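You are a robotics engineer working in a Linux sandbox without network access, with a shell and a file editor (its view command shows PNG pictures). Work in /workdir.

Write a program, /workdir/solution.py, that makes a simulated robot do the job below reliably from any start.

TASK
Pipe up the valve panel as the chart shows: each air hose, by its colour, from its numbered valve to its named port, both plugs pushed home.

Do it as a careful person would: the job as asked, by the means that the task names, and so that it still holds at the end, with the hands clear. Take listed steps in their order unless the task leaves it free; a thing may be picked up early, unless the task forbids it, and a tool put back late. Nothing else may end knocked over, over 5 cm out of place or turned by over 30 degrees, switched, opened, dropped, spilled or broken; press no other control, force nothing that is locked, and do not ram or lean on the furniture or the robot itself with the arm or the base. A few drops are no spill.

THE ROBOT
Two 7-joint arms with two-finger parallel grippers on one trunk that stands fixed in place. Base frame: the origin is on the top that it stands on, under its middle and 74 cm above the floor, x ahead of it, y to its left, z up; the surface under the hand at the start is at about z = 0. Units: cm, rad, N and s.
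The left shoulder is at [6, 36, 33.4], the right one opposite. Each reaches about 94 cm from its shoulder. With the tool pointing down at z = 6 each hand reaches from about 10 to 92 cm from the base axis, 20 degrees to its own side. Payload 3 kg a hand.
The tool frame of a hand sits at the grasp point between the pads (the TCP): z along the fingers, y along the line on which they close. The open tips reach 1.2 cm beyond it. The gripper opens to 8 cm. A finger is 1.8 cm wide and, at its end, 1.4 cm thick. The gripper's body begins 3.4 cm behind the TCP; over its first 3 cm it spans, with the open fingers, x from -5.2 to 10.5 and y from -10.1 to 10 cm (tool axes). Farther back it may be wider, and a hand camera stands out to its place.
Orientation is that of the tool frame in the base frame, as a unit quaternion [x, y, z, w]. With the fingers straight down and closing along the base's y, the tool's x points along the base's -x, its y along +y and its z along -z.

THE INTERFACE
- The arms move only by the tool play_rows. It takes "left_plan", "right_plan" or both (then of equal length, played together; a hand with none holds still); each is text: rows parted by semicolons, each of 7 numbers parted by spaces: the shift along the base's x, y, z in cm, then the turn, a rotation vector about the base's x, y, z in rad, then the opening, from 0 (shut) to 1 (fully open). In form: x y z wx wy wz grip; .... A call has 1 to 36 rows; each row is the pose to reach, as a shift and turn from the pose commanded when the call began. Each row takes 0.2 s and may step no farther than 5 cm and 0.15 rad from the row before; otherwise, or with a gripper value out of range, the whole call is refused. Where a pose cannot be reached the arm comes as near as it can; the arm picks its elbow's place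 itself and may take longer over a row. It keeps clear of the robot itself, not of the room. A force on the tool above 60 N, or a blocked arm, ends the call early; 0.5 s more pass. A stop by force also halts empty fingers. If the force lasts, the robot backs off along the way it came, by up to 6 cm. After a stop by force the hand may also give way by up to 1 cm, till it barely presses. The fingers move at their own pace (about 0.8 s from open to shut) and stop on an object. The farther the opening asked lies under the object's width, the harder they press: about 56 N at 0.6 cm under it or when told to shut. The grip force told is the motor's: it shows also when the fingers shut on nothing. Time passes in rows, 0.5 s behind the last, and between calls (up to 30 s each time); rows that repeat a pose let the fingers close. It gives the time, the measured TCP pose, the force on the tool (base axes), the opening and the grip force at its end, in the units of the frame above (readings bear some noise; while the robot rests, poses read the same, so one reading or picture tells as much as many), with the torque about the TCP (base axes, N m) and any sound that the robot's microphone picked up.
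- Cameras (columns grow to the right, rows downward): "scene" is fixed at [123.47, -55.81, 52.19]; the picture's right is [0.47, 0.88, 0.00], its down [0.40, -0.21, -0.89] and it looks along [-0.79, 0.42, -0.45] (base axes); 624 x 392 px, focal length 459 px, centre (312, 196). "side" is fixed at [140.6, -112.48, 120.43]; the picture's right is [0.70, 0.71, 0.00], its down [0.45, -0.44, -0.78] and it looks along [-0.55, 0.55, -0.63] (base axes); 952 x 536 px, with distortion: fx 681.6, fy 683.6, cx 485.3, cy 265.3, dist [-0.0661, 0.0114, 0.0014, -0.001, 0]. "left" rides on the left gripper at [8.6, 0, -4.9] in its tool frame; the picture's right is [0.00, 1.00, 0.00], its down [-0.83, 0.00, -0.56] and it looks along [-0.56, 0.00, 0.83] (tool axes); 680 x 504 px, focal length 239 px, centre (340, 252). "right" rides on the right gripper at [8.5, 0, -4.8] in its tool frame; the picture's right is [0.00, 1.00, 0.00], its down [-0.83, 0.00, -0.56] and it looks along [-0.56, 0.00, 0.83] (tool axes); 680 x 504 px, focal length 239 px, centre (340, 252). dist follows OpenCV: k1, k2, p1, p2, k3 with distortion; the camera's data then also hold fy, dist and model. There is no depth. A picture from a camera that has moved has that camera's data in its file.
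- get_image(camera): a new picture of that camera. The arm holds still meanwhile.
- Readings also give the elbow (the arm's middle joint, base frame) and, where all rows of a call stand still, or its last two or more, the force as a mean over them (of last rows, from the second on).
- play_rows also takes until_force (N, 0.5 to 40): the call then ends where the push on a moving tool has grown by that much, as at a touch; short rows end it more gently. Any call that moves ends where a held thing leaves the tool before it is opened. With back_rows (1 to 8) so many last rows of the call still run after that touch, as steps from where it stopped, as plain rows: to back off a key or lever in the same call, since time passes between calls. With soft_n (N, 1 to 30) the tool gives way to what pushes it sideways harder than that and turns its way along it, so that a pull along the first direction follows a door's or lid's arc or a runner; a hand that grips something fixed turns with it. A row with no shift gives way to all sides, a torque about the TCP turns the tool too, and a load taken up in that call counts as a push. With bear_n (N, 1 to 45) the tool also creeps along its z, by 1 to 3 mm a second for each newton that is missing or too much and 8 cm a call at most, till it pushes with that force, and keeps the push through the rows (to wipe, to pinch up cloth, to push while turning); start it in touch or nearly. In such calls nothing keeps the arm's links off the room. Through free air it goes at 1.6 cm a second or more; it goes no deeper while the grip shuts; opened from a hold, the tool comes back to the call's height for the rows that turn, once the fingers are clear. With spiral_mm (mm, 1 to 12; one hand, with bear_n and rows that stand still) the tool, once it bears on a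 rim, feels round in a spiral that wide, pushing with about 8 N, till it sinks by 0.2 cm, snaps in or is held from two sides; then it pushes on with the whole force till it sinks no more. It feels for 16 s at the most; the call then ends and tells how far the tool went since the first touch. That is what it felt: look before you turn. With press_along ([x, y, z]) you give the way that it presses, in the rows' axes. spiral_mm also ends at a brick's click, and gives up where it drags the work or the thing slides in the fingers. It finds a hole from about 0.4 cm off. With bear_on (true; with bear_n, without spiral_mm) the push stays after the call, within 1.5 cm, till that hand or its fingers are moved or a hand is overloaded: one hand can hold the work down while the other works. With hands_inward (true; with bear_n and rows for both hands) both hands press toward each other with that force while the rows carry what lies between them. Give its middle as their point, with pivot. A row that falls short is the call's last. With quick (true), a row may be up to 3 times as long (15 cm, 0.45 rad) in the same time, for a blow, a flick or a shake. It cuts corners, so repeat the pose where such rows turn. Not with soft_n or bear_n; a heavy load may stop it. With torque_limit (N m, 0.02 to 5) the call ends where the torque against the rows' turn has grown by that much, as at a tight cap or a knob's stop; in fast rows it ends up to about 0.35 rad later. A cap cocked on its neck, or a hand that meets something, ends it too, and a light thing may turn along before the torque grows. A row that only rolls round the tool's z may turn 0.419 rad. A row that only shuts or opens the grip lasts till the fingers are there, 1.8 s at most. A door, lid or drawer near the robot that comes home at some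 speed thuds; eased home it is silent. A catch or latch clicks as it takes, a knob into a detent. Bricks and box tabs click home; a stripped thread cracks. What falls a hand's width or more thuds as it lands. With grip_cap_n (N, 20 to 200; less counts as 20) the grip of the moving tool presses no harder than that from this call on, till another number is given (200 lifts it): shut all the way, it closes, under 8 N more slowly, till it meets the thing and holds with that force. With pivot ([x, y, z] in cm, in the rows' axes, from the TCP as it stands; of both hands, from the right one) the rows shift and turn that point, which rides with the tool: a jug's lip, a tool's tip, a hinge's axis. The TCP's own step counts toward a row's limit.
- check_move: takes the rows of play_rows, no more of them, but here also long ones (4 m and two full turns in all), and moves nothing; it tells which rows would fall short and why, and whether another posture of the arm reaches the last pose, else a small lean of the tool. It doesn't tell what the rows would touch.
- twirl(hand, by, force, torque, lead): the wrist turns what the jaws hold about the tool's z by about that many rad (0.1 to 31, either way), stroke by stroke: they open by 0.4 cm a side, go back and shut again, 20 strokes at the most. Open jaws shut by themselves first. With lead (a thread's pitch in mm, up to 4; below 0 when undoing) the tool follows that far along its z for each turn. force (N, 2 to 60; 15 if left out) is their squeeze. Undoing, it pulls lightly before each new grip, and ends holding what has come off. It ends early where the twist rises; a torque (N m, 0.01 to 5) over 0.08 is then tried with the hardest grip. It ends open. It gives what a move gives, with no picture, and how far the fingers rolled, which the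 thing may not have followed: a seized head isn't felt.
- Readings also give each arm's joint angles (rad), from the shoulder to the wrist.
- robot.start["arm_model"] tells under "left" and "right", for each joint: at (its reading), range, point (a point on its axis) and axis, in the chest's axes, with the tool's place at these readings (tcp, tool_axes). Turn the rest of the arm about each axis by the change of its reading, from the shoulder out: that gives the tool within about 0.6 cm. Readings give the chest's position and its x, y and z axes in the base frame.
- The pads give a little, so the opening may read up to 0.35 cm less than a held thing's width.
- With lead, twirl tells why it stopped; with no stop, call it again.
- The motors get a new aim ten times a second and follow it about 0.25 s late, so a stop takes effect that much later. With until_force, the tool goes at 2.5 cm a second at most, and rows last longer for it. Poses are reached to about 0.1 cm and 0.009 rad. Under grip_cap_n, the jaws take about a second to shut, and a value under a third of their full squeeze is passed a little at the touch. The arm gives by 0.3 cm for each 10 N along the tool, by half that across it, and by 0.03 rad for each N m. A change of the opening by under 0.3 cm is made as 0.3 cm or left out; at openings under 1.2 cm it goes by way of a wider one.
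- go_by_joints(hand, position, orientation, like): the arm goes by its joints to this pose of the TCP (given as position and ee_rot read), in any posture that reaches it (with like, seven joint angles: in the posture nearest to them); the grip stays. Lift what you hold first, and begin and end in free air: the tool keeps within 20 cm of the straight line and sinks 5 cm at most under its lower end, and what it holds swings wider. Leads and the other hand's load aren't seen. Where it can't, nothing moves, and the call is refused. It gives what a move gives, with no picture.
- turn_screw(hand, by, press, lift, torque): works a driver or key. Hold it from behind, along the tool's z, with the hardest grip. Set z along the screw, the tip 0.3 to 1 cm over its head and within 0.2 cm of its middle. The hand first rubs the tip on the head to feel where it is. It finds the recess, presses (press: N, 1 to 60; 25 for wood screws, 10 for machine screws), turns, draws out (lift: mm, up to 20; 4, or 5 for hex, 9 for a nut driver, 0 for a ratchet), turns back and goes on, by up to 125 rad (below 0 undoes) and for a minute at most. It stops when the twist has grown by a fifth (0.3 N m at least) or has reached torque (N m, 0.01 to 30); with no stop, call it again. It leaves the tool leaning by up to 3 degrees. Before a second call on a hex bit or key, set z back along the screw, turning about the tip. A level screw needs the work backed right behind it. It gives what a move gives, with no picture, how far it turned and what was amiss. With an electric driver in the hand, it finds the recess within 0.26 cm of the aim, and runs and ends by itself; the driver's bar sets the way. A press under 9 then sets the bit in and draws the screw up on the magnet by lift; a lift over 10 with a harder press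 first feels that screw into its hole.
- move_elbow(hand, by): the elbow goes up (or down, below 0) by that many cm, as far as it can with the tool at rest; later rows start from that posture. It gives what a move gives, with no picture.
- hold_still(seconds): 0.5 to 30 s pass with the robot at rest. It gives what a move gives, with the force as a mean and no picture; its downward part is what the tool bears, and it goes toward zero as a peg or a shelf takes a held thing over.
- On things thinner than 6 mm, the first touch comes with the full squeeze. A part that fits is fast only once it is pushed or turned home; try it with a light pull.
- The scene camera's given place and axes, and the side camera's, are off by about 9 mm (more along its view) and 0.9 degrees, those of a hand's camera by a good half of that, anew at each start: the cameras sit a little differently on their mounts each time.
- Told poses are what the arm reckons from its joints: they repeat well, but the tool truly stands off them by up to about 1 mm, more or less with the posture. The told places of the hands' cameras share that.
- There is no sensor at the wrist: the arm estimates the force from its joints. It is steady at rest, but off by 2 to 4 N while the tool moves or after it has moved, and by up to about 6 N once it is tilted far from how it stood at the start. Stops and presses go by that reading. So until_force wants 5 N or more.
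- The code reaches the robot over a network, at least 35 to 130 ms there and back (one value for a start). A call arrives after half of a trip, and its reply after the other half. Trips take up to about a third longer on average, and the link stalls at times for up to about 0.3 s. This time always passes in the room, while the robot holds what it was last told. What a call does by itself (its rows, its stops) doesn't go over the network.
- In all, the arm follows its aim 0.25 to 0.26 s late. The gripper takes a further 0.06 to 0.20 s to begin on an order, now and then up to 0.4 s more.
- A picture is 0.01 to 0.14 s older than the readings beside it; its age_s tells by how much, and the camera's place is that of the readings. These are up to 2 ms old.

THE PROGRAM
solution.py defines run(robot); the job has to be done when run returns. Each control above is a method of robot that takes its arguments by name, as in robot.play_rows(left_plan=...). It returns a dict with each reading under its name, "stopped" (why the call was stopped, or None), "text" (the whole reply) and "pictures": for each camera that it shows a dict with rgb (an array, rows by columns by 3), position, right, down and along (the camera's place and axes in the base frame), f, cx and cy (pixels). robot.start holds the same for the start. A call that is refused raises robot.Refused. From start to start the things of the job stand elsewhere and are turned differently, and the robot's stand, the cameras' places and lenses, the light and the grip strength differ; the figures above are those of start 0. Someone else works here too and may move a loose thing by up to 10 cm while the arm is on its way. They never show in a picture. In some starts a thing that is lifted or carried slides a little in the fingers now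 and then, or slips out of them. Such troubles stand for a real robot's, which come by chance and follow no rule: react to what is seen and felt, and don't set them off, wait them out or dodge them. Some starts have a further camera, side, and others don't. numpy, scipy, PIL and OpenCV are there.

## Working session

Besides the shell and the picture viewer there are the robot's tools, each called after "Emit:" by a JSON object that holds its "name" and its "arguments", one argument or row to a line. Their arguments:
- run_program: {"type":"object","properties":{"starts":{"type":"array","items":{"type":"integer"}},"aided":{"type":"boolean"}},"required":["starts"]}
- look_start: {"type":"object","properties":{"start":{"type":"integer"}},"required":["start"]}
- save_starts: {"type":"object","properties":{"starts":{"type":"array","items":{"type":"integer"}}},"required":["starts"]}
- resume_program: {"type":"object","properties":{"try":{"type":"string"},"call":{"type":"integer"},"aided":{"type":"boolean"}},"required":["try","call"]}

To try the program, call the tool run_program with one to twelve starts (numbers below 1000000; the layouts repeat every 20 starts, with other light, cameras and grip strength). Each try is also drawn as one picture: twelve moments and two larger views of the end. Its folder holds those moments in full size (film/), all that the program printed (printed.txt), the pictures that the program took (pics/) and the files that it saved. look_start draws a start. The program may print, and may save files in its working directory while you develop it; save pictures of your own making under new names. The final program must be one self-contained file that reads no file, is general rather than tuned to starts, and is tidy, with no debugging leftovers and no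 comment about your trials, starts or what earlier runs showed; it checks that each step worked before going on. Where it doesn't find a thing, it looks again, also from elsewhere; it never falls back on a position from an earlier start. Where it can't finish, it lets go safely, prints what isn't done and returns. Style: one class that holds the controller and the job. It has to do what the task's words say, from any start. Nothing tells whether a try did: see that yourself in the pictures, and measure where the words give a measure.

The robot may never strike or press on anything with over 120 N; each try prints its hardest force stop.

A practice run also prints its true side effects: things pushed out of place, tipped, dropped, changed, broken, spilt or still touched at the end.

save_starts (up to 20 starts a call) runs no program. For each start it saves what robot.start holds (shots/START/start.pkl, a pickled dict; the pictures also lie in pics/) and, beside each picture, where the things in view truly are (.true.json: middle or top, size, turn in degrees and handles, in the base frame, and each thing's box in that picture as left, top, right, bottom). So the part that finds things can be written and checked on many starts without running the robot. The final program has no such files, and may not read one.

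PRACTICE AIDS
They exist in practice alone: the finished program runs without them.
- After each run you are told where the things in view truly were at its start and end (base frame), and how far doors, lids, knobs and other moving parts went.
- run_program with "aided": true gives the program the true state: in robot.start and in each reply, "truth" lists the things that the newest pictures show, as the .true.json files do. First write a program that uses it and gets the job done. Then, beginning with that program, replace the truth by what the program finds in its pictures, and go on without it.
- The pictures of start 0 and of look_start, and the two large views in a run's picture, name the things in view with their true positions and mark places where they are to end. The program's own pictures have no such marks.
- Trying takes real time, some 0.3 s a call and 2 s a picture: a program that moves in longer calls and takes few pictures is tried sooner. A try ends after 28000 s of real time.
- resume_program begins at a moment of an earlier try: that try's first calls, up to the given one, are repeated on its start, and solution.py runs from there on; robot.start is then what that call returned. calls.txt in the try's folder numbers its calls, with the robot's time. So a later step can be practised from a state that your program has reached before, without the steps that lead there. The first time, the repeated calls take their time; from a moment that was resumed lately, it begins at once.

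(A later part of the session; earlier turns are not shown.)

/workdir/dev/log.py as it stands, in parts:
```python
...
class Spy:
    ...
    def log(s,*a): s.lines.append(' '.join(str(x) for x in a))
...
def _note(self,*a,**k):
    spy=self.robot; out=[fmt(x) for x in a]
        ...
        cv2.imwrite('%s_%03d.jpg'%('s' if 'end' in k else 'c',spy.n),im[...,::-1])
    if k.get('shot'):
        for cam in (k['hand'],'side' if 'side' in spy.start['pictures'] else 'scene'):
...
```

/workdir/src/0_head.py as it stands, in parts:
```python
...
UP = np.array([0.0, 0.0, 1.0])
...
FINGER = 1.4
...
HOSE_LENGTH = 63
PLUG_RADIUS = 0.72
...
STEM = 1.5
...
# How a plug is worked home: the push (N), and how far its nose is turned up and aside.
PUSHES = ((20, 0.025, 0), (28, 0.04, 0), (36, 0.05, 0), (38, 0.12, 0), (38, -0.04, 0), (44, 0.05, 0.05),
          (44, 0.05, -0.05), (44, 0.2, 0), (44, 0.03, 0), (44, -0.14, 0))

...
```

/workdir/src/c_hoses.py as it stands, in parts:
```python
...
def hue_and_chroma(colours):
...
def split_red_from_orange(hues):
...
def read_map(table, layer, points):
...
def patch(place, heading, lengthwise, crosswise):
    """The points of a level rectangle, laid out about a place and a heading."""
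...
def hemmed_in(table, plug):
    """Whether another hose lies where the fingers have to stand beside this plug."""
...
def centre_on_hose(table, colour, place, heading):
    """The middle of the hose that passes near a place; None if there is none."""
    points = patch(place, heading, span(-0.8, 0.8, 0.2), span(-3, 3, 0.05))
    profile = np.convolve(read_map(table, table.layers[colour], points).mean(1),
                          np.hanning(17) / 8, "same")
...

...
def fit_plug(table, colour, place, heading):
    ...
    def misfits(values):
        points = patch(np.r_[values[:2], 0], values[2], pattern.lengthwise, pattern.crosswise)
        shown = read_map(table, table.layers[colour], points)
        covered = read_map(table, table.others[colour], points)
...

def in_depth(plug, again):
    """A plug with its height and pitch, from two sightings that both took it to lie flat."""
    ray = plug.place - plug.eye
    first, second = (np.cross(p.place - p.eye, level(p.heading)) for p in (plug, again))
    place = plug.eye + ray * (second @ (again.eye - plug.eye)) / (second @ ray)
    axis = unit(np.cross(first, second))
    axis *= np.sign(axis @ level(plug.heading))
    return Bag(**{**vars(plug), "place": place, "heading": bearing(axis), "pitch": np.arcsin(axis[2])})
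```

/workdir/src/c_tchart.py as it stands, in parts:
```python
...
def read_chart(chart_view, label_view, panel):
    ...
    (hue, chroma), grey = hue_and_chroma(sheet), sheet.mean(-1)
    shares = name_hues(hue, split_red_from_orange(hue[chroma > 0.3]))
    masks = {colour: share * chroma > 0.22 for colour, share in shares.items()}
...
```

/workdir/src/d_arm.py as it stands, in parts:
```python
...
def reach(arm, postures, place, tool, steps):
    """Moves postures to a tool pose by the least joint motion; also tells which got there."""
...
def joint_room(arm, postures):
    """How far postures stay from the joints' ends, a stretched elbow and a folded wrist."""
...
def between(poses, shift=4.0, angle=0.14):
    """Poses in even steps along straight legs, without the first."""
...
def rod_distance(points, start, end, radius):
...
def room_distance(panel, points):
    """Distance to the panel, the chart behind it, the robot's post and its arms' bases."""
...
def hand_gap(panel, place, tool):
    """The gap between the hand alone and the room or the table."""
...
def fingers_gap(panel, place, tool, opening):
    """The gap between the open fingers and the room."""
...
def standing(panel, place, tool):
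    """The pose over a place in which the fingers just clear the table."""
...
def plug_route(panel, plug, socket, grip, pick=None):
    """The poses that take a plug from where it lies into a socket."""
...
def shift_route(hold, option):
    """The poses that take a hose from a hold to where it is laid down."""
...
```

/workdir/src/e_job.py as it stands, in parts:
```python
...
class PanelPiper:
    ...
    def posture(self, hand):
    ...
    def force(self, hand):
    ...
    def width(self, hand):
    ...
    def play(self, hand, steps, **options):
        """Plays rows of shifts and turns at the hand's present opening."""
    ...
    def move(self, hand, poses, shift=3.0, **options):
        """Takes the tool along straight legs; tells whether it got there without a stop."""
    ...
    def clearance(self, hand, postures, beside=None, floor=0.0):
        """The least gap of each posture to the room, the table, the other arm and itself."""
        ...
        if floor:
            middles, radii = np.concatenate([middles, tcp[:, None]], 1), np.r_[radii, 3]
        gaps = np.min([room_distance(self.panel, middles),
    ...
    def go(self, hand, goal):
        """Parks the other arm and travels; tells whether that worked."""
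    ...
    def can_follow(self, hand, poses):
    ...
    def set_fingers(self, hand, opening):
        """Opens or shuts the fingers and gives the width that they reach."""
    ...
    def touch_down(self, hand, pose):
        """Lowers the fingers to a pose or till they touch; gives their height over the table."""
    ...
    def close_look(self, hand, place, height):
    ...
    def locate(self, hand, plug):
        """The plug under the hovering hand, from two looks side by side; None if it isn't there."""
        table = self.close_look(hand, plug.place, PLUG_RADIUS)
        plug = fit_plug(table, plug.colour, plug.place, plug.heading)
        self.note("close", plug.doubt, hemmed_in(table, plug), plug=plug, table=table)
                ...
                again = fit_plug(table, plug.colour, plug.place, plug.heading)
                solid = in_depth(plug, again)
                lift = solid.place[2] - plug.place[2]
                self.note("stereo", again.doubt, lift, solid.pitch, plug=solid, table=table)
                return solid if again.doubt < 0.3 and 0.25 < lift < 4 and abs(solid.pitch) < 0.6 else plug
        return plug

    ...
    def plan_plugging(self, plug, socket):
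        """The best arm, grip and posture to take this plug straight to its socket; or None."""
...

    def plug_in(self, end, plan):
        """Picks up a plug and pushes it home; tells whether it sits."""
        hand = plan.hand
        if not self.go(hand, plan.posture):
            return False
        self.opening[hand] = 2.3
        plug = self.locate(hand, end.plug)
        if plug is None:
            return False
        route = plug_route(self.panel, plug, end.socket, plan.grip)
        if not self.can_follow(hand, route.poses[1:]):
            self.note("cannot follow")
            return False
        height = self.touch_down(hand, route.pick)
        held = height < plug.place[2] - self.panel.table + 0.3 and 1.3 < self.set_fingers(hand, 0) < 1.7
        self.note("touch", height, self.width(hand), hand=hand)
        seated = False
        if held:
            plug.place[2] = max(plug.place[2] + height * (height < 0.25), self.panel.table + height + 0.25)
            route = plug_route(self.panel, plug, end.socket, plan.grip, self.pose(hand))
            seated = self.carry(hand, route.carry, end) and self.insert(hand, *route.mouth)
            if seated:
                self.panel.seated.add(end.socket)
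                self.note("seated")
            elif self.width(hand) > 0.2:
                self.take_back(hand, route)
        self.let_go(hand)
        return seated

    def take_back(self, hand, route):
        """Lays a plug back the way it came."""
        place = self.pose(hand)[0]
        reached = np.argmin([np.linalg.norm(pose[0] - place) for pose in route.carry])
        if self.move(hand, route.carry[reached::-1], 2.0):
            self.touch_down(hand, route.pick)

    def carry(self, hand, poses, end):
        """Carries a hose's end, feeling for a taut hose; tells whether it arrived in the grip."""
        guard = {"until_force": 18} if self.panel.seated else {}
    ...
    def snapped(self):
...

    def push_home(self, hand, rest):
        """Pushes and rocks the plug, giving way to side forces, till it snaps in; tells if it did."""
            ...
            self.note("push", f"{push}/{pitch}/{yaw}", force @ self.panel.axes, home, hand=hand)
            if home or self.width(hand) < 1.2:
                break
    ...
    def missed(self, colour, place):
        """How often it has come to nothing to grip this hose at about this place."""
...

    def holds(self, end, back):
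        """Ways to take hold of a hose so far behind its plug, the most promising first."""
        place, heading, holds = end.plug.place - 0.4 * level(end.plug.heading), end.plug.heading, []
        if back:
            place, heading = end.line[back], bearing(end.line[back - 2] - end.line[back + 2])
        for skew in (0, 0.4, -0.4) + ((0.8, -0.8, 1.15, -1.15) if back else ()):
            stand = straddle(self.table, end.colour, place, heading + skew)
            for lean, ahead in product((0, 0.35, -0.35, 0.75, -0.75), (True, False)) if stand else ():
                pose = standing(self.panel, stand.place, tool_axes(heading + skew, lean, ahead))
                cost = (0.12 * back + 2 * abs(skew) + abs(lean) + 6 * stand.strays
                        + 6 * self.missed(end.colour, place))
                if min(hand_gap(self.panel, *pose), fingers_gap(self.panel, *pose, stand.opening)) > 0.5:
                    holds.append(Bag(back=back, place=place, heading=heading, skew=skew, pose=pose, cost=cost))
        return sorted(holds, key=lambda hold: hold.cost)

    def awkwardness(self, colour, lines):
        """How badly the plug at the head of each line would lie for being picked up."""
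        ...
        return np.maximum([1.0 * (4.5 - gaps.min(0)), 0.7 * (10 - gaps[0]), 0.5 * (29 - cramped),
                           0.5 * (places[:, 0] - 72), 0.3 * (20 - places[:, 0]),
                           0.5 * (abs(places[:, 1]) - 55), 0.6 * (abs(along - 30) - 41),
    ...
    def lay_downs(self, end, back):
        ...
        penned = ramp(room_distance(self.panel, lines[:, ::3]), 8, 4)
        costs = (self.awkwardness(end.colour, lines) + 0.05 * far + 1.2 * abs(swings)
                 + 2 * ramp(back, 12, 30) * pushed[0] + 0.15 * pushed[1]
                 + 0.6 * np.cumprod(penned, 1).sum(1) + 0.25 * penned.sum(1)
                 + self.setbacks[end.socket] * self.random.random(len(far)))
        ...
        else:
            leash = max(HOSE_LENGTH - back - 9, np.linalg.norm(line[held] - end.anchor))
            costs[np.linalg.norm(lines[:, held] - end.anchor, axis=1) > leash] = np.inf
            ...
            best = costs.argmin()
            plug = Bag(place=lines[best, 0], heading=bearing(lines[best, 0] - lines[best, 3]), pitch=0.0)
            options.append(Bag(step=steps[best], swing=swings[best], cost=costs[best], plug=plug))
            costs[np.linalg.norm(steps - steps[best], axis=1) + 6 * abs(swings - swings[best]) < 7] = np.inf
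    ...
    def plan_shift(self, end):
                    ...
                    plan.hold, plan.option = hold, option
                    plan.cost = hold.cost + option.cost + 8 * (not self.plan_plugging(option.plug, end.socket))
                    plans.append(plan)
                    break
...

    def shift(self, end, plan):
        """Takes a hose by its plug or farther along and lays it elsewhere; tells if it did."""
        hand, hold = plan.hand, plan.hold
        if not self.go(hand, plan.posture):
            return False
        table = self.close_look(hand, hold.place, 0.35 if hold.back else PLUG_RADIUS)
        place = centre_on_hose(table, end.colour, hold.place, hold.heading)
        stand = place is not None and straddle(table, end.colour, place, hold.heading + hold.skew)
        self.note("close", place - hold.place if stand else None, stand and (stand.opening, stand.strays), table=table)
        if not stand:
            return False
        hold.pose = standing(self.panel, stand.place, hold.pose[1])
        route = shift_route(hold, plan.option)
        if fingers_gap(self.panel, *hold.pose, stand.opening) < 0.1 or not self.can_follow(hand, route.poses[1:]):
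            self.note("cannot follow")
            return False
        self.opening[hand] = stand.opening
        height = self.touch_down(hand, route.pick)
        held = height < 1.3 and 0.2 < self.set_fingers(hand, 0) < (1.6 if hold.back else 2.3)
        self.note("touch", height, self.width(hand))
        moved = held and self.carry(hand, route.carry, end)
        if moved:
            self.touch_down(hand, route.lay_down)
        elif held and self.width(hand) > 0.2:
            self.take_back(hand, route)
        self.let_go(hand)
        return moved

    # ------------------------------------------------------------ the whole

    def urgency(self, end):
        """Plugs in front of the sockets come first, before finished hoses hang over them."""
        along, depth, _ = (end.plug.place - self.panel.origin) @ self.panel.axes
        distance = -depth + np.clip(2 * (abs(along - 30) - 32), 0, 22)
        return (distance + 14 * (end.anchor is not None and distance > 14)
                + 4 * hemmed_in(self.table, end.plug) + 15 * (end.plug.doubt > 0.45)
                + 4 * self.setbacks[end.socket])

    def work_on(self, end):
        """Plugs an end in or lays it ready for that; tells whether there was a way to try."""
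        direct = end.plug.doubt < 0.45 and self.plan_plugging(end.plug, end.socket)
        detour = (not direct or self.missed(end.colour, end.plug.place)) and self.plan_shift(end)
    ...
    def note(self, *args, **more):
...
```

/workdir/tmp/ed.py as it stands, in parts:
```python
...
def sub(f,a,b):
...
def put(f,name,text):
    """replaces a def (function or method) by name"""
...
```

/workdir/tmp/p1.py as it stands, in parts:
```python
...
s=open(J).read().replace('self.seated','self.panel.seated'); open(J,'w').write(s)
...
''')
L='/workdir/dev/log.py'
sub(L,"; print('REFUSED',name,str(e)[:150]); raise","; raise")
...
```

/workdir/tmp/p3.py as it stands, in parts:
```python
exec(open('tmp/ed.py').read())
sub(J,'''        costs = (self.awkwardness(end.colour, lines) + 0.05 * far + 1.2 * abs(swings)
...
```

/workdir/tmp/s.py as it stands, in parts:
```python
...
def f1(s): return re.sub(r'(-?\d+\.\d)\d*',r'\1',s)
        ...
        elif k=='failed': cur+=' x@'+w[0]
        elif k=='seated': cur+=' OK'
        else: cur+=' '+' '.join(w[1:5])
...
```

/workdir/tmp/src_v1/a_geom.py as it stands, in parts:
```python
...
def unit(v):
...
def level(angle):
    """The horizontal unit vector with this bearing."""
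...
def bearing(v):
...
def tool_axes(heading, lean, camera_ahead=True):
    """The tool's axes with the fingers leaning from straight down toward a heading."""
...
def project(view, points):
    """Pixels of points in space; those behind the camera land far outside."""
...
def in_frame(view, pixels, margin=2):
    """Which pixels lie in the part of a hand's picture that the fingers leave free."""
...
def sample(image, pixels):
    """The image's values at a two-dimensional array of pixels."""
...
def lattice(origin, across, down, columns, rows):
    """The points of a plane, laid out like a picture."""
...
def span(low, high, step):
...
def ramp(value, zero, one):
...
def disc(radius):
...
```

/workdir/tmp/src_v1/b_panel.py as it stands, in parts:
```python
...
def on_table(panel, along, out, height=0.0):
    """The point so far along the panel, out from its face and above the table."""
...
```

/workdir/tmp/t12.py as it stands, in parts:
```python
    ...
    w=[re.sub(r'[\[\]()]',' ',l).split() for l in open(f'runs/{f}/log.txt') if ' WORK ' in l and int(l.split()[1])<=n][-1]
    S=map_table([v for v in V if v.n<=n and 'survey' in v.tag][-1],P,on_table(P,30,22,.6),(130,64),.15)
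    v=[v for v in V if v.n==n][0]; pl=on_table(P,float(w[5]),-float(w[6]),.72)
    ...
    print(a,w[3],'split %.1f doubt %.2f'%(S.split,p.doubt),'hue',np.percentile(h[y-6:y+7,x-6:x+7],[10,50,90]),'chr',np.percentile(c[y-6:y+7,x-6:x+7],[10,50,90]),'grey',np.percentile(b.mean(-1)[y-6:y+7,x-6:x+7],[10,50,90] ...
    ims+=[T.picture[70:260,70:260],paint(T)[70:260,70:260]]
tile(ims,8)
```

View /workdir/tmp/a.png

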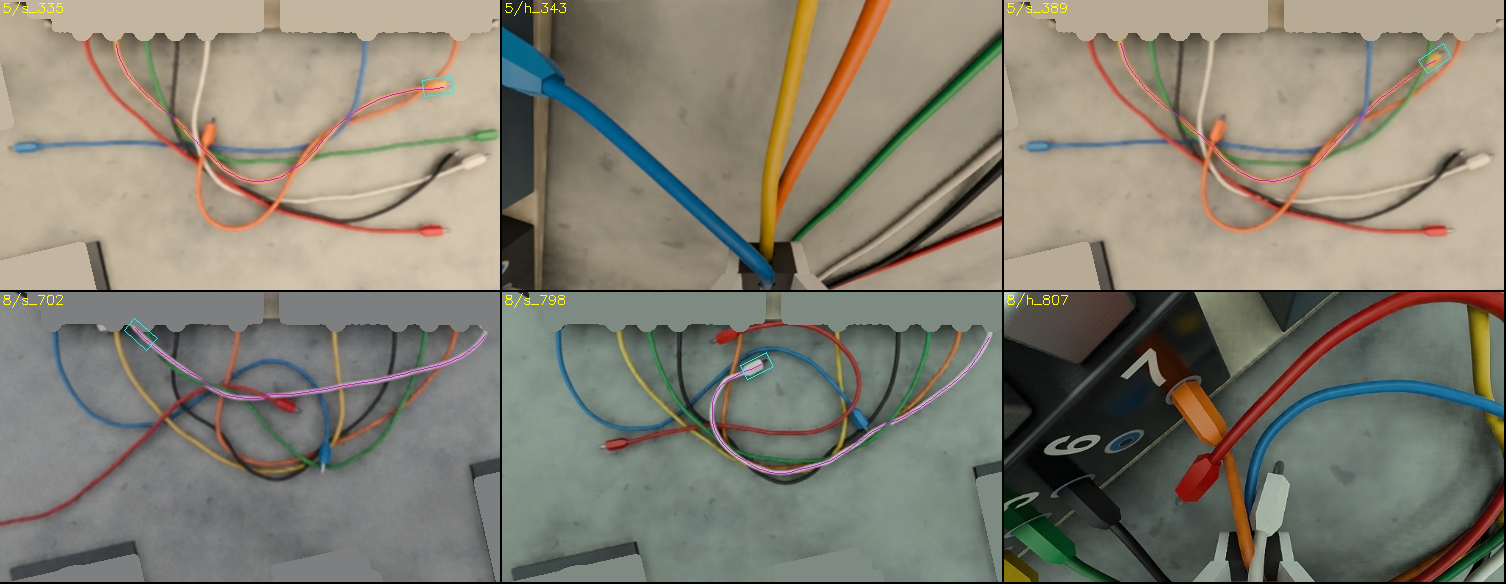

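```bash
cd /workdir
cat > tmp/p4.py <<'E'
exec(open('tmp/ed.py').read())
sub(H,'''PUSHES = ((20, 0.025, 0), (28, 0.04, 0), (36, 0.05, 0), (38, 0.12, 0), (38, -0.04, 0), (44, 0.05, 0.05),
          (44, 0.05, -0.05), (44, 0.2, 0), (44, 0.03, 0), (44, -0.14, 0))''','''PUSHES = ((20, 0.02, 0), (28, 0.03, 0), (35, 0.03, 0), (35, 0.12, 0), (35, -0.05, 0), (35, 0.2, 0),
          (39, 0.04, 0.05), (39, 0.04, -0.05), (44, 0, 0), (44, 0.1, 0), (44, -0.1, 0))''')
put(C,'name_hues','''
def name_hues(hue, split, spare=0):
    bands = {"red": (split - 22, split), "orange": (split, split + 20), "yellow": (split + 20, 65),
             "green": (105, 170), "blue": (190, 235)}
    return {colour: ramp(np.minimum(hue - low, high - hue) + spare, -2, 2)
            for colour, (low, high) in bands.items()}
''')
put(C,'map_table','''
def colour_signs(picture, step, split):
    """For each colour: how strongly a hose and a plug of it show, and the least that counts as full."""
    balanced = picture / np.median(picture, axis=(0, 1))
    grey = np.uint8(np.clip(100 * balanced.mean(-1), 1, 255))
    near = cv2.morphologyEx(cv2.blur(grey, (3, 3)), cv2.MORPH_CLOSE, disc(1.5 / step))
    ground = cv2.medianBlur(near, 2 * round(4.5 / step) + 1)
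    hue, chroma = hue_and_chroma(balanced * 100 / np.maximum(ground, 80)[..., None])
    split, neutral = split or split_red_from_orange(hue[chroma > 0.3]), ramp(chroma, 0.2, 0.1)
    hoses, plugs = name_hues(hue, split), name_hues(hue, split, 4)
    signs = {colour: (hoses[colour] * chroma, plugs[colour] * chroma, 0.33) for colour in hoses}
    smooth = cv2.GaussianBlur(grey, (0, 0), 0.08 / step)
    ridge = smooth / cv2.morphologyEx(smooth, cv2.MORPH_OPEN, disc(1.2 / step)) - 1
    white = neutral * ramp(grey / ground, 0.96, 1.05) * np.minimum(ridge - 0.05, 0.25)
    light = grey / np.maximum(0.5 * ground + 0.5 * np.minimum(near, ground), 70)
    dark = np.float32(neutral * np.minimum(0.7 - light, 0.34))
    black = neutral * cv2.morphologyEx(dark, cv2.MORPH_CLOSE, disc(0.45 / step))
    return {**signs, "white": (white, white, 0.2), "black": (black, black, 0.34)}, split


def map_table(view, panel, middle, size, step, split=None):
    """The table from above, as layers of likeness (0 to 1) for each colour."""
    corner = middle - size[0] / 2 * panel.along + size[1] / 2 * panel.inward
    points = lattice(corner, panel.along, -panel.inward, *(span(0, side, step) for side in size))
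    pixels, coarse = project(view, points), cv2.resize(points, (2 * size[0], 2 * size[1]))
    sight = np.min([room_distance(panel, coarse + part * (view.place - coarse))
                    for part in span(0, 0.7, 0.1)], axis=0)
    plates = np.maximum(abs(points[..., 0] - 2) - 4, abs(abs(points[..., 1]) - 36)) < 11
    seen = in_frame(view, pixels) & (cv2.resize(sight, points.shape[1::-1]) > 0.8)
    picture = sample(cv2.GaussianBlur(view.rgb, (0, 0), 0.6), pixels)
    picture[~seen] = np.median(picture[seen], axis=0) if seen.any() else 128
    signs, split = colour_signs(picture, step, split)
    layers, plugs = {}, {}
    for colour, (hose, plug, least) in signs.items():
        valid = seen & ~plates if colour == "black" else seen
        full = max(np.quantile(hose * valid, 1 - 2 / (size[0] * size[1])), least)
        layers[colour], plugs[colour] = (ramp(sign * valid, 0.25 * full, 0.8 * full) for sign in (hose, plug))
    others = {colour: np.max([layers[name] for name in layers if name != colour], axis=0)
              * (1 - plugs[colour]) for colour in layers}
    return Bag(corner=corner, axes=np.column_stack([panel.along, -panel.inward]) / step, step=step,
               points=points, layers=layers, plugs=plugs, others=others, seen=seen, split=split,
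               eye=view.place, picture=picture)
''')
sub(C,'shown = read_map(table, table.layers[colour], points)','shown = read_map(table, table.plugs[colour], points)')
sub(C,'profile = np.convolve(read_map(table, table.layers[colour], points).mean(1),','profile = np.convolve(read_map(table, table.plugs[colour], points).mean(1),')
put(C,'straddle','''
def straddle(table, colour, place, heading, widest=8.0):
    """Where fingers that close across a heading tread on and take in the least of other hoses."""
    lengthwise, aside = span(-1.1, 1.1, 0.1), span(-6, 6, 0.1)
    points = patch(place, heading, lengthwise, aside)
    own, others = ((ramp(read_map(table, layers[colour], points), 0.3, 0.8)
                    * ramp(abs(lengthwise), 1.2, 0.5)).max(1) for layers in (table.plugs, table.others))
    apart = aside - aside[:, None]
    trodden = ((np.maximum(own, abs(aside) < 0.35) * ramp(abs(apart), 1.2, 0.5)).max(1) ** 2
               + (others * ramp(abs(apart), 1.0, 0.3)).max(1) ** 2)
    strays = abs(np.cumsum(others) - others[aside < 0].sum()) / 6
    costs = 10 * trodden + 10 * strays + 0.2 * abs(aside)
    costs = np.where((aside[:, None] < 0) & (aside > 0) & (apart < widest + FINGER),
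                     costs[:, None] + costs, np.inf)
    low, high = aside[list(np.unravel_index(costs.argmin(), costs.shape))]
    return Bag(place=place + (low + high) / 2 * level(heading + np.pi / 2),
               opening=high - low - FINGER, cost=costs.min())
''')
put(C,'in_depth','''
def in_depth(plug, again):
    """A plug with its height and pitch, from two sightings that both took it to lie flat."""
    ray = plug.place - plug.eye
    first, second = (np.cross(p.place - p.eye, level(p.heading)) for p in (plug, again))
    place = plug.eye + ray * (second @ (again.eye - plug.eye)) / (second @ ray)
    axis = unit(np.cross(first, second))
    axis *= np.sign(axis @ level(plug.heading))
    lift, pitch = place[2] - plug.place[2], 0.8 * np.arcsin(axis[2]) + 0.03
    if again.doubt > 0.3 or not -1.2 < lift < 4 or abs(pitch) > 0.5 or lift < 0.2 and abs(pitch) < 0.08:
        return plug
    return Bag(**{**vars(plug), "place": place if lift > 0 else plug.place, "heading": bearing(axis),
                  "pitch": pitch})
''')
put(J,'let_go','''
    def let_go(self, hand, opening=2.3):
        """Opens the fingers a little, rises clear, opens them wide and draws the hand up."""
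        if self.opening[hand] == 0:
            self.set_fingers(hand, max(self.width(hand) + 0.9, opening))
        place, tool = self.pose(hand)
        clear = (place + 3 * UP - 1.5 * tool[:, 2], tool)
        self.move(hand, [clear], 2.0)
        if fingers_gap(self.panel, *clear, 8.0) > 0.2:
            self.set_fingers(hand, 8.0)
        self.move(hand, [(np.r_[(place - 6 * tool[:, 2])[:2], self.panel.table + 14], tool)], 2.0)
''')
sub(J,'np.r_[radii, 3]','np.r_[radii, 4]')
sub(J,'''                solid = in_depth(plug, again)
                lift = solid.place[2] - plug.place[2]
                self.note("stereo", again.doubt, lift, solid.pitch, plug=solid, table=table)
                return solid if again.doubt < 0.3 and 0.25 < lift < 4 and abs(solid.pitch) < 0.6 else plug
''','''                self.note("stereo", again.doubt, in_depth(plug, again).place[2] - plug.place[2], in_depth(plug, again).pitch, plug=in_depth(plug, again), table=table)
                return in_depth(plug, again)
''')
put(J,'plug_in','''
    def plug_in(self, end, plan):
        """Goes to a plug, has a close look and takes it to its socket; tells whether it sits."""
        plug = end.plug
        for _ in range(2):
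            plug = plan and self.go(plan.hand, plan.posture) and self.locate(plan.hand, plug)
            if not plug:
                break
            if self.can_follow(plan.hand, plug_route(self.panel, plug, end.socket, plan.grip).poses[1:]):
                seated = self.seat(plan.hand, plug, end.socket, plan.grip)
                self.let_go(plan.hand)
                return seated
            self.note("cannot follow", why=(plan.hand, plug_route(self.panel, plug, end.socket, plan.grip).poses[1:]))
            plan = self.plan_plugging(plug, end.socket)
        return False

    def seat(self, hand, plug, socket, grip):
        """Picks up the plug under the hand and pushes it home, or else lays it back."""
        height = self.touch_down(hand, plug_route(self.panel, plug, socket, grip).pick)
        held = height < plug.place[2] - self.panel.table + 0.3 and 1.3 < self.set_fingers(hand, 0) < 1.7
        self.note("touch", height, self.width(hand), hand=hand)
        if not held:
            return False
        plug.place[2] = max(plug.place[2] + height * (height < 0.25), self.panel.table + height + 0.25)
        route = plug_route(self.panel, plug, socket, grip, self.pose(hand))
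        if self.carry(hand, route.carry) and self.insert(hand, *route.mouth):
            self.panel.seated.add(socket)
            self.note("seated")
            return True
        self.take_back(hand, route)
        return False
''')
sub(J,'''        table = self.close_look(hand, plug.place, PLUG_RADIUS)
        plug = fit_plug''','''        self.opening[hand] = 2.3
        table = self.close_look(hand, plug.place, PLUG_RADIUS)
        plug = fit_plug''')
put(J,'take_back','''
    def take_back(self, hand, route):
        """Lays what the hand still holds back the way it came."""
        place = self.pose(hand)[0]
        leg = np.argmin([rod_distance(place, start[0], end[0], 0)
                         for start, end in zip(route.carry, route.carry[1:])])
        if self.width(hand) > 0.2 and self.carry(hand, route.carry[leg::-1]):
            self.touch_down(hand, route.pick)
''')
put(J,'carry','''
    def carry(self, hand, poses):
        """Carries a hose, feeling for it to go taut; tells whether it arrived in the grip."""
        guard = {"until_force": 18} if self.panel.seated else {}
        arrived = self.move(hand, poses, 2.0, **guard) and self.width(hand) > 0.2
        self.note("carried", arrived, self.width(hand), hand=hand, shot=not arrived)
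        return arrived
''')
put(J,'insert','''
    def depth(self, hand, mouth):
        return (self.pose(hand)[0] - mouth) @ self.panel.inward

    def insert(self, hand, mouth, tool):
        """Feels the plug into its socket and pushes it home; tells whether it sits."""
        inward = self.panel.inward
        for lift in (0, -0.45, 0.45):
            if not self.move(hand, [(mouth + lift * UP - 0.6 * inward, tool)], 0.5) or self.width(hand) < 1.2:
                break
            rest = self.force(hand)
            self.play(hand, np.zeros((5, 6)), press_along=inward.tolist(), bear_n=12, spiral_mm=5)
            self.note("felt", lift, (self.pose(hand)[0] - mouth) @ self.panel.axes, hand=hand)
            if self.snapped() or self.depth(hand, mouth) > 0.3 and self.push_home(hand, mouth, rest):
                return True
            if self.depth(hand, mouth) > 0.7:
                return self.push_from_behind(hand, mouth, tool, rest)
            self.note("failed", hand=hand, shot=True)
            self.move(hand, [(self.pose(hand)[0] - (self.depth(hand, mouth) + 1) * inward, tool)], 0.4)
        return False

    def push_from_behind(self, hand, mouth, tool, rest):
        """Grips the hose behind a plug that is half in and pushes on the plug's back."""
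        inward = self.panel.inward
        behind = np.r_[mouth[:2], self.panel.origin[2]] - 1.8 * inward
        self.set_fingers(hand, 2.5)
        self.note("opened", hand=hand)
        self.move(hand, [(mouth + 0.5 * inward, tool), (behind, tool)], 0.6)
        self.note("behind", hand=hand, shot=True)
        if self.set_fingers(hand, 0) > 0.2 and self.push_home(hand, mouth - inward, rest):
            return True
        self.note("failed", hand=hand, shot=True)
        self.move(hand, [(behind - 1.5 * inward, tool)], 0.4)
        return False
''')
sub(J,'def push_home(self, hand, rest):','def push_home(self, hand, mouth, rest):')
sub(J,'if home or self.width(hand) < 1.2:','if home or self.width(hand) < 0.2 or self.depth(hand, mouth) > STEM:')
put(J,'holds','''
    def holds(self, end, back):
        """Ways to take hold of a hose so far behind its plug, the most promising first."""
        place, heading, holds = end.plug.place - 0.4 * level(end.plug.heading), end.plug.heading, []
        if back:
            place, heading = end.line[back], bearing(end.line[back - 2] - end.line[back + 2])
        for skew in (0, 0.4, -0.4) + ((0.8, -0.8, 1.15, -1.15) if back else ()):
            stand = straddle(self.table, end.colour, place, heading + skew)
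            for lean, ahead in product((0, 0.35, -0.35, 0.75, -0.75), (True, False)):
                pose = standing(self.panel, stand.place, tool_axes(heading + skew, lean, ahead))
                cost = 0.12 * back + abs(skew) + abs(lean) + stand.cost + 6 * self.missed(end.colour, place)
                if min(hand_gap(self.panel, *pose), fingers_gap(self.panel, *pose, stand.opening)) > 0.6:
                    holds.append(Bag(back=back, place=place, heading=heading, skew=skew, pose=pose,
                                     opening=stand.opening, cost=cost))
        return sorted(holds, key=lambda hold: hold.cost)
''')
sub(J,'0.3 * (20 - places[:, 0])','0.3 * (23 - places[:, 0])')
sub(J,'''        costs = (self.awkwardness(end.colour, lines) + 0.05''','''        outlying = abs((lines - on_table(self.panel, 30, 0)) @ self.panel.axes[:, :2]) - [48, 31]
        costs = (self.awkwardness(end.colour, lines) + 0.05''')
sub(J,'+ 0.25 * penned.sum(1)','+ 0.25 * penned.sum(1) + outlying.max((1, 2), initial=0)')
sub(J,'leash = max(HOSE_LENGTH - back - 9,','leash = max(min(len(line), HOSE_LENGTH) - back - 9,')
sub(J,'''            plug = Bag(place=lines[best, 0], heading=bearing(lines[best, 0] - lines[best, 3]), pitch=0.0)
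            options.append(Bag(step=steps[best], swing=swings[best], cost=costs[best], plug=plug))''','''            plugs = [Bag(place=way[0], heading=bearing(way[0] - way[3]), pitch=0.0)
                     for way in (0.8 * lines[best] + 0.2 * line, lines[best])]
            options.append(Bag(step=steps[best], swing=swings[best], cost=costs[best], plugs=plugs))''')
sub(J,'''                    plan.cost = hold.cost + option.cost + 8 * (not self.plan_plugging(option.plug, end.socket))
''','''                    ready = all(self.plan_plugging(plug, end.socket) for plug in option.plugs)
                    plan.cost = hold.cost + option.cost + 8 * (not ready)
''')
put(J,'shift','''
    def shift(self, end, plan):
        """Takes a hose by its plug or farther along and lays it elsewhere; tells if it did."""
        hand, hold = plan.hand, plan.hold
        if not self.go(hand, plan.posture):
            return False
        table = self.close_look(hand, hold.place, 0.35 if hold.back else PLUG_RADIUS)
        place = centre_on_hose(table, end.colour, hold.place, hold.heading)
        self.note("close", None if place is None else place - hold.place, table=table, colour=end.colour)
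        if place is None:
            return False
        stand = straddle(table, end.colour, place, hold.heading + hold.skew, min(hold.opening + 0.6, 8))
        hold.pose = standing(self.panel, stand.place, hold.pose[1])
        route = shift_route(hold, plan.option)
        self.note("stand", stand.opening, stand.cost)
        if fingers_gap(self.panel, *hold.pose, stand.opening) < 0.1 or not self.can_follow(hand, route.poses[1:]):
            self.note("cannot follow", why=(hand, route.poses[1:]))
            return False
        self.opening[hand] = stand.opening
        height = self.touch_down(hand, route.pick)
        held = height < 1.3 and 0.2 < self.set_fingers(hand, 0) < (1.6 if hold.back else 2.3)
        self.note("touch", height, self.width(hand))
        if held and self.carry(hand, route.carry):
            self.touch_down(hand, route.lay_down)
            self.let_go(hand, 3.5)
            return True
        if held:
            self.take_back(hand, route)
        self.let_go(hand)
        return False
''')
put(J,'urgency','''
    def urgency(self, end):
        """Plugs in front of the sockets come first, before finished hoses hang over them."""
        along, depth, _ = (end.plug.place - self.panel.origin) @ self.panel.axes
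        distance = max(-depth, 0) + np.clip(2 * (abs(along - 30) - 32), 0, 22)
        stretch = np.linspace(end.line[:-1], end.line[1:], 4, endpoint=False)[:, :22]
        covered = read_map(self.table, self.table.others[end.colour], stretch) > 0.7
        return (distance + 14 * (end.anchor is not None and distance > 14) + min(covered.sum(), 8)
                + 4 * hemmed_in(self.table, end.plug) + 15 * (end.plug.doubt > 0.35)
                + 4 * self.setbacks[end.socket])
''')
f='dev/log.py'
sub(f,"    if k.get('shot'):","""    if 'why' in k:
        h,poses=k['why']; poses=[self.pose(h),*poses]; g=[hand_gap(self.panel,*p) for p in poses]; w='gap%d'%np.argmin(g) if min(g)<.1 else 'fingers'; q=self.posture(h)[None]; S=between(poses,5.,.25)
        for n,p in enumerate(S if min(g)>=.1 else []):
            q,there=reach(self.arms[h],q,*p,3); r=joint_room(self.arms[h],q)[0]; c=self.clearance(h,q)[0]
            if not(there[0] and r>.01 and c>.1): w='%d/%d:%s'%(n,len(S),'ik' if not there[0] else 'joint' if r<=.01 else 'clear%.1f'%c); break
        out.append(w)
    if k.get('shot'):""")
sub('tmp/s.py',"        elif k=='seated'","        elif k=='stand': cur+=' o%s/%.0f'%(f1(x[0]),float(x[1]))\n        elif k=='opened': pass\n        elif k=='behind': cur+=' BEHIND'\n        elif k=='seated'")
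E
python3 tmp/p4.py; sed -i 's/    ims+=\[T.picture/    print([ (s.opening.round(1),s.cost.round(1)) for s in (straddle(T,w[3],p.place-6*level(p.heading),p.heading+k) for k in (0,.4,.8,1.15))])\n&/' tmp/t12.py; python3 tmp/t12.py 013_start14:537 013_start14:112 013_start4:203 013_start4:291 | sed 's/np.float64//g'; python3 tmp/t3.py 14 5
```

```text
013_start14:537 red split 8.4 doubt 0.03 hue [ 8.629  9.45  10.418] chr [0.924 0.984 1.021] grey [0.496 0.617 0.672]
[((1.4), (9.7)), ((1.9), (4.1)), ((3.4), (1.6)), ((5.0), (4.4))]
013_start14:112 yellow split 8.4 doubt 0.03 hue [51.878 52.471 52.96 ] chr [1.083 1.164 1.188] grey [0.997 1.041 1.096]
[((1.8), (3.4)), ((2.3), (10.1)), ((3.5), (14.5)), ((6.2), (20.6))]
013_start4:203 black split 9.8 doubt 0.32 hue [-37.365   1.429  73.744] chr [0.005 0.013 0.023] grey [0.204 0.346 0.411]
[((0.7), (31.3)), ((-1.2), (43.1)), ((-1.2), (43.4)), ((-1.2), (43.4))]
013_start4:291 black split 11.4 doubt 0.58 hue [-31.317   7.178  95.273] chr [0.006 0.015 0.027] grey [0.193 0.408 0.439]
[((3.6), (17.0)), ((2.4), (10.0)), ((3.5), (14.3)), ((3.4), (25.2))]Traceback (most recent call last):
  File "/workdir/tmp/t3.py", line 10, in <module>
    t1=time.time(); p=j.plan_shift(e); s+='-' if not p else 'S%d/%.1f c%d>(%d,%d) %ds'%(p.hold.back,p.hold.skew,p.cost,*((p.option.plug.place-P.origin)@P.axes)[:2]*[1,-1],time.time()-t1)
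                                                                                                                          ^^^^^^^^^^^^^
AttributeError: 'types.SimpleNamespace' object has no attribute 'plug'. Did you mean: 'plugs'?
```

View /workdir/tmp/a.png

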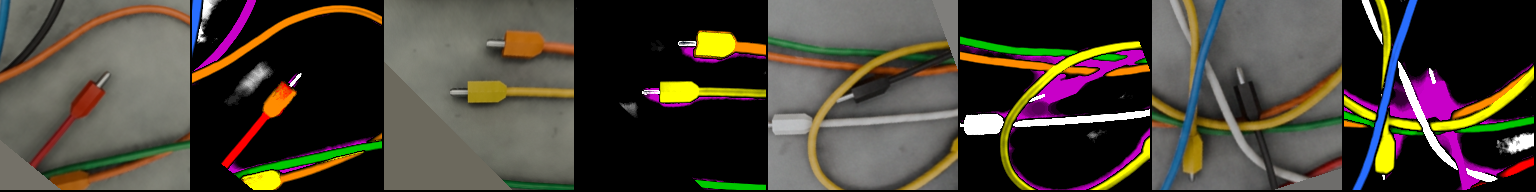

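```bash
cd /workdir && cat build.sh && wc -l src/*.py && cat src/0_head.py src/a_geom.py
```

```text
#!/bin/bash
# build.sh [dev file]: concatenates src into solution.py, with a dev tail if given
cd /workdir; cat src/*.py > solution.py
if [ -n "$1" ]; then cat dev/log.py "$1" >> solution.py; fi
python3 -c "compile(open('solution.py').read(),'s','exec')"
   52 src/0_head.py
   88 src/a_geom.py
   96 src/b_panel.py
  239 src/c_hoses.py
   64 src/c_tchart.py
  201 src/d_arm.py
  628 src/e_job.py
 1368 total
"""Pipes up the valve panel as its chart shows. Lengths are in cm, angles in rad."""
from contextlib import suppress
from itertools import islice, product
from types import SimpleNamespace as Bag

import cv2
import numpy as np
from scipy.ndimage import map_coordinates
from scipy.optimize import least_squares, linear_sum_assignment
from scipy.spatial.transform import Rotation

UP = np.array([0.0, 0.0, 1.0])

# The robot.
HANDS = ("left", "right")
OTHER = {"left": "right", "right": "left"}
PARKED = np.array([-1.1, -0.6, 0, 2.1, 0, 1.4, -0.8])
RAISE = np.array([0, -0.5, 0, -0.3, 0, 0, 0])
JOINT_ROOM = 0.08
FINGER = 1.4
CAMERA_PLACE = np.array([8.7, 0.0, -4.9])
CAMERA_AXES = np.array([[0, -0.827, -0.562], [1, 0, 0], [0, -0.562, 0.827]])

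# The make of the panel. Its place, pitch and height are measured at every start.
ROWS = 7
PITCH = 4.2
FIRST_PORT = 34.2
SOCKET_HEIGHT = 4.0
VALVE_TOP = 9.9
PORT_TOP = 8.2

# The make of the hoses, between and about the middles of their plugs.
HOSE_LENGTH = 63
PLUG_RADIUS = 0.72
PLUG_TIP = 2.2
STEM = 1.5

# How a plug is held: the TCP's place behind its middle; the fingers' lean, the camera ahead of the
# plug or behind it, and the hand's roll about the plug at the socket.
GRIP_BACK = 1.0
PLUG_GRIPS = [(lean, ahead, roll) for roll in (0, 0.22, -0.22)
              for lean, ahead in ((0.32, True), (0.5, True), (0.38, False), (0.22, False), (0.7, True))]

# How a plug is worked home: the push (N), and how far its nose is turned up and aside.
PUSHES = ((20, 0.02, 0), (28, 0.03, 0), (35, 0.03, 0), (35, 0.12, 0), (35, -0.05, 0), (35, 0.2, 0),
          (39, 0.04, 0.05), (39, 0.04, -0.05), (44, 0, 0), (44, 0.1, 0), (44, -0.1, 0))

# Where the camera stands to look over the table: along the panel, out from it, up.
SURVEY_SPOTS = ((30, 20, 42), (30, 25, 50), (14, 16, 40), (46, 16, 40))
ROUNDS = 90


# ---------------------------------------------------------------- geometry and pictures


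def unit(v):
    v = np.asarray(v, float)
    return v / np.linalg.norm(v, axis=-1, keepdims=True)


def level(angle):
    """The horizontal unit vector with this bearing."""
    return np.array([np.cos(angle), np.sin(angle), 0.0])


def bearing(v):
    return float(np.arctan2(v[1], v[0]))


def wrap(angle):
    return (angle + np.pi) % (2 * np.pi) - np.pi


def turn(vector):
    return Rotation.from_rotvec(vector).as_matrix()


def turn_between(start, end):
    return Rotation.from_matrix(end @ np.swapaxes(start, -1, -2)).as_rotvec()


def tool_axes(heading, lean, camera_ahead=True):
    """The tool's axes with the fingers leaning from straight down toward a heading."""
    z = np.sin(lean) * level(heading) - np.cos(lean) * UP
    x = (np.cos(lean) * level(heading) + np.sin(lean) * UP) * (1 if camera_ahead else -1)
    return np.column_stack([x, np.cross(z, x), z])


def make_view(picture, camera):
    """A picture with its camera; pixel centres lie at whole numbers."""
    axes = np.column_stack([picture["right"], picture["down"], picture["along"]])
    return Bag(camera=camera, rgb=np.ascontiguousarray(picture["rgb"]),
               place=np.array(picture["position"], float),
               axes=Rotation.from_matrix(axes).as_matrix(),
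               focal=picture["f"], centre=np.array([picture["cx"], picture["cy"]]) - 0.5)


def remount(view, error):
    """The view with its camera shifted and turned by a mounting error."""
    return Bag(**{**vars(view), "place": view.place + view.axes @ error[:3],
                  "axes": view.axes @ turn(error[3:])})


def project(view, points):
    """Pixels of points in space; those behind the camera land far outside."""
    local = (np.asarray(points) - view.place) @ view.axes
    ray = local[..., :2] / np.maximum(local[..., 2:], 1e-3)
    return np.clip(view.centre + view.focal * ray, -9999, 9999)


def in_frame(view, pixels, margin=2):
    """Which pixels lie in the part of a hand's picture that the fingers leave free."""
    size = np.array([view.rgb.shape[1], view.centre[1] + 0.33 * view.focal])
    return ((pixels >= margin) & (pixels <= size - 1 - margin)).all(-1)


def sample(image, pixels):
    """The image's values at a two-dimensional array of pixels."""
    return cv2.remap(image, pixels.astype(np.float32), None, cv2.INTER_LINEAR,
                     borderMode=cv2.BORDER_REPLICATE)


def lattice(origin, across, down, columns, rows):
    """The points of a plane, laid out like a picture."""
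    return origin + columns[None, :, None] * across + rows[:, None, None] * down


def span(low, high, step):
    return low + step * np.arange(round((high - low) / step) + 1)


def ramp(value, zero, one):
    return np.clip((value - zero) / (one - zero), 0, 1).astype(np.float32)


def disc(radius):
    size = 2 * int(round(radius)) + 1
    return cv2.getStructuringElement(cv2.MORPH_ELLIPSE, (size, size))
```

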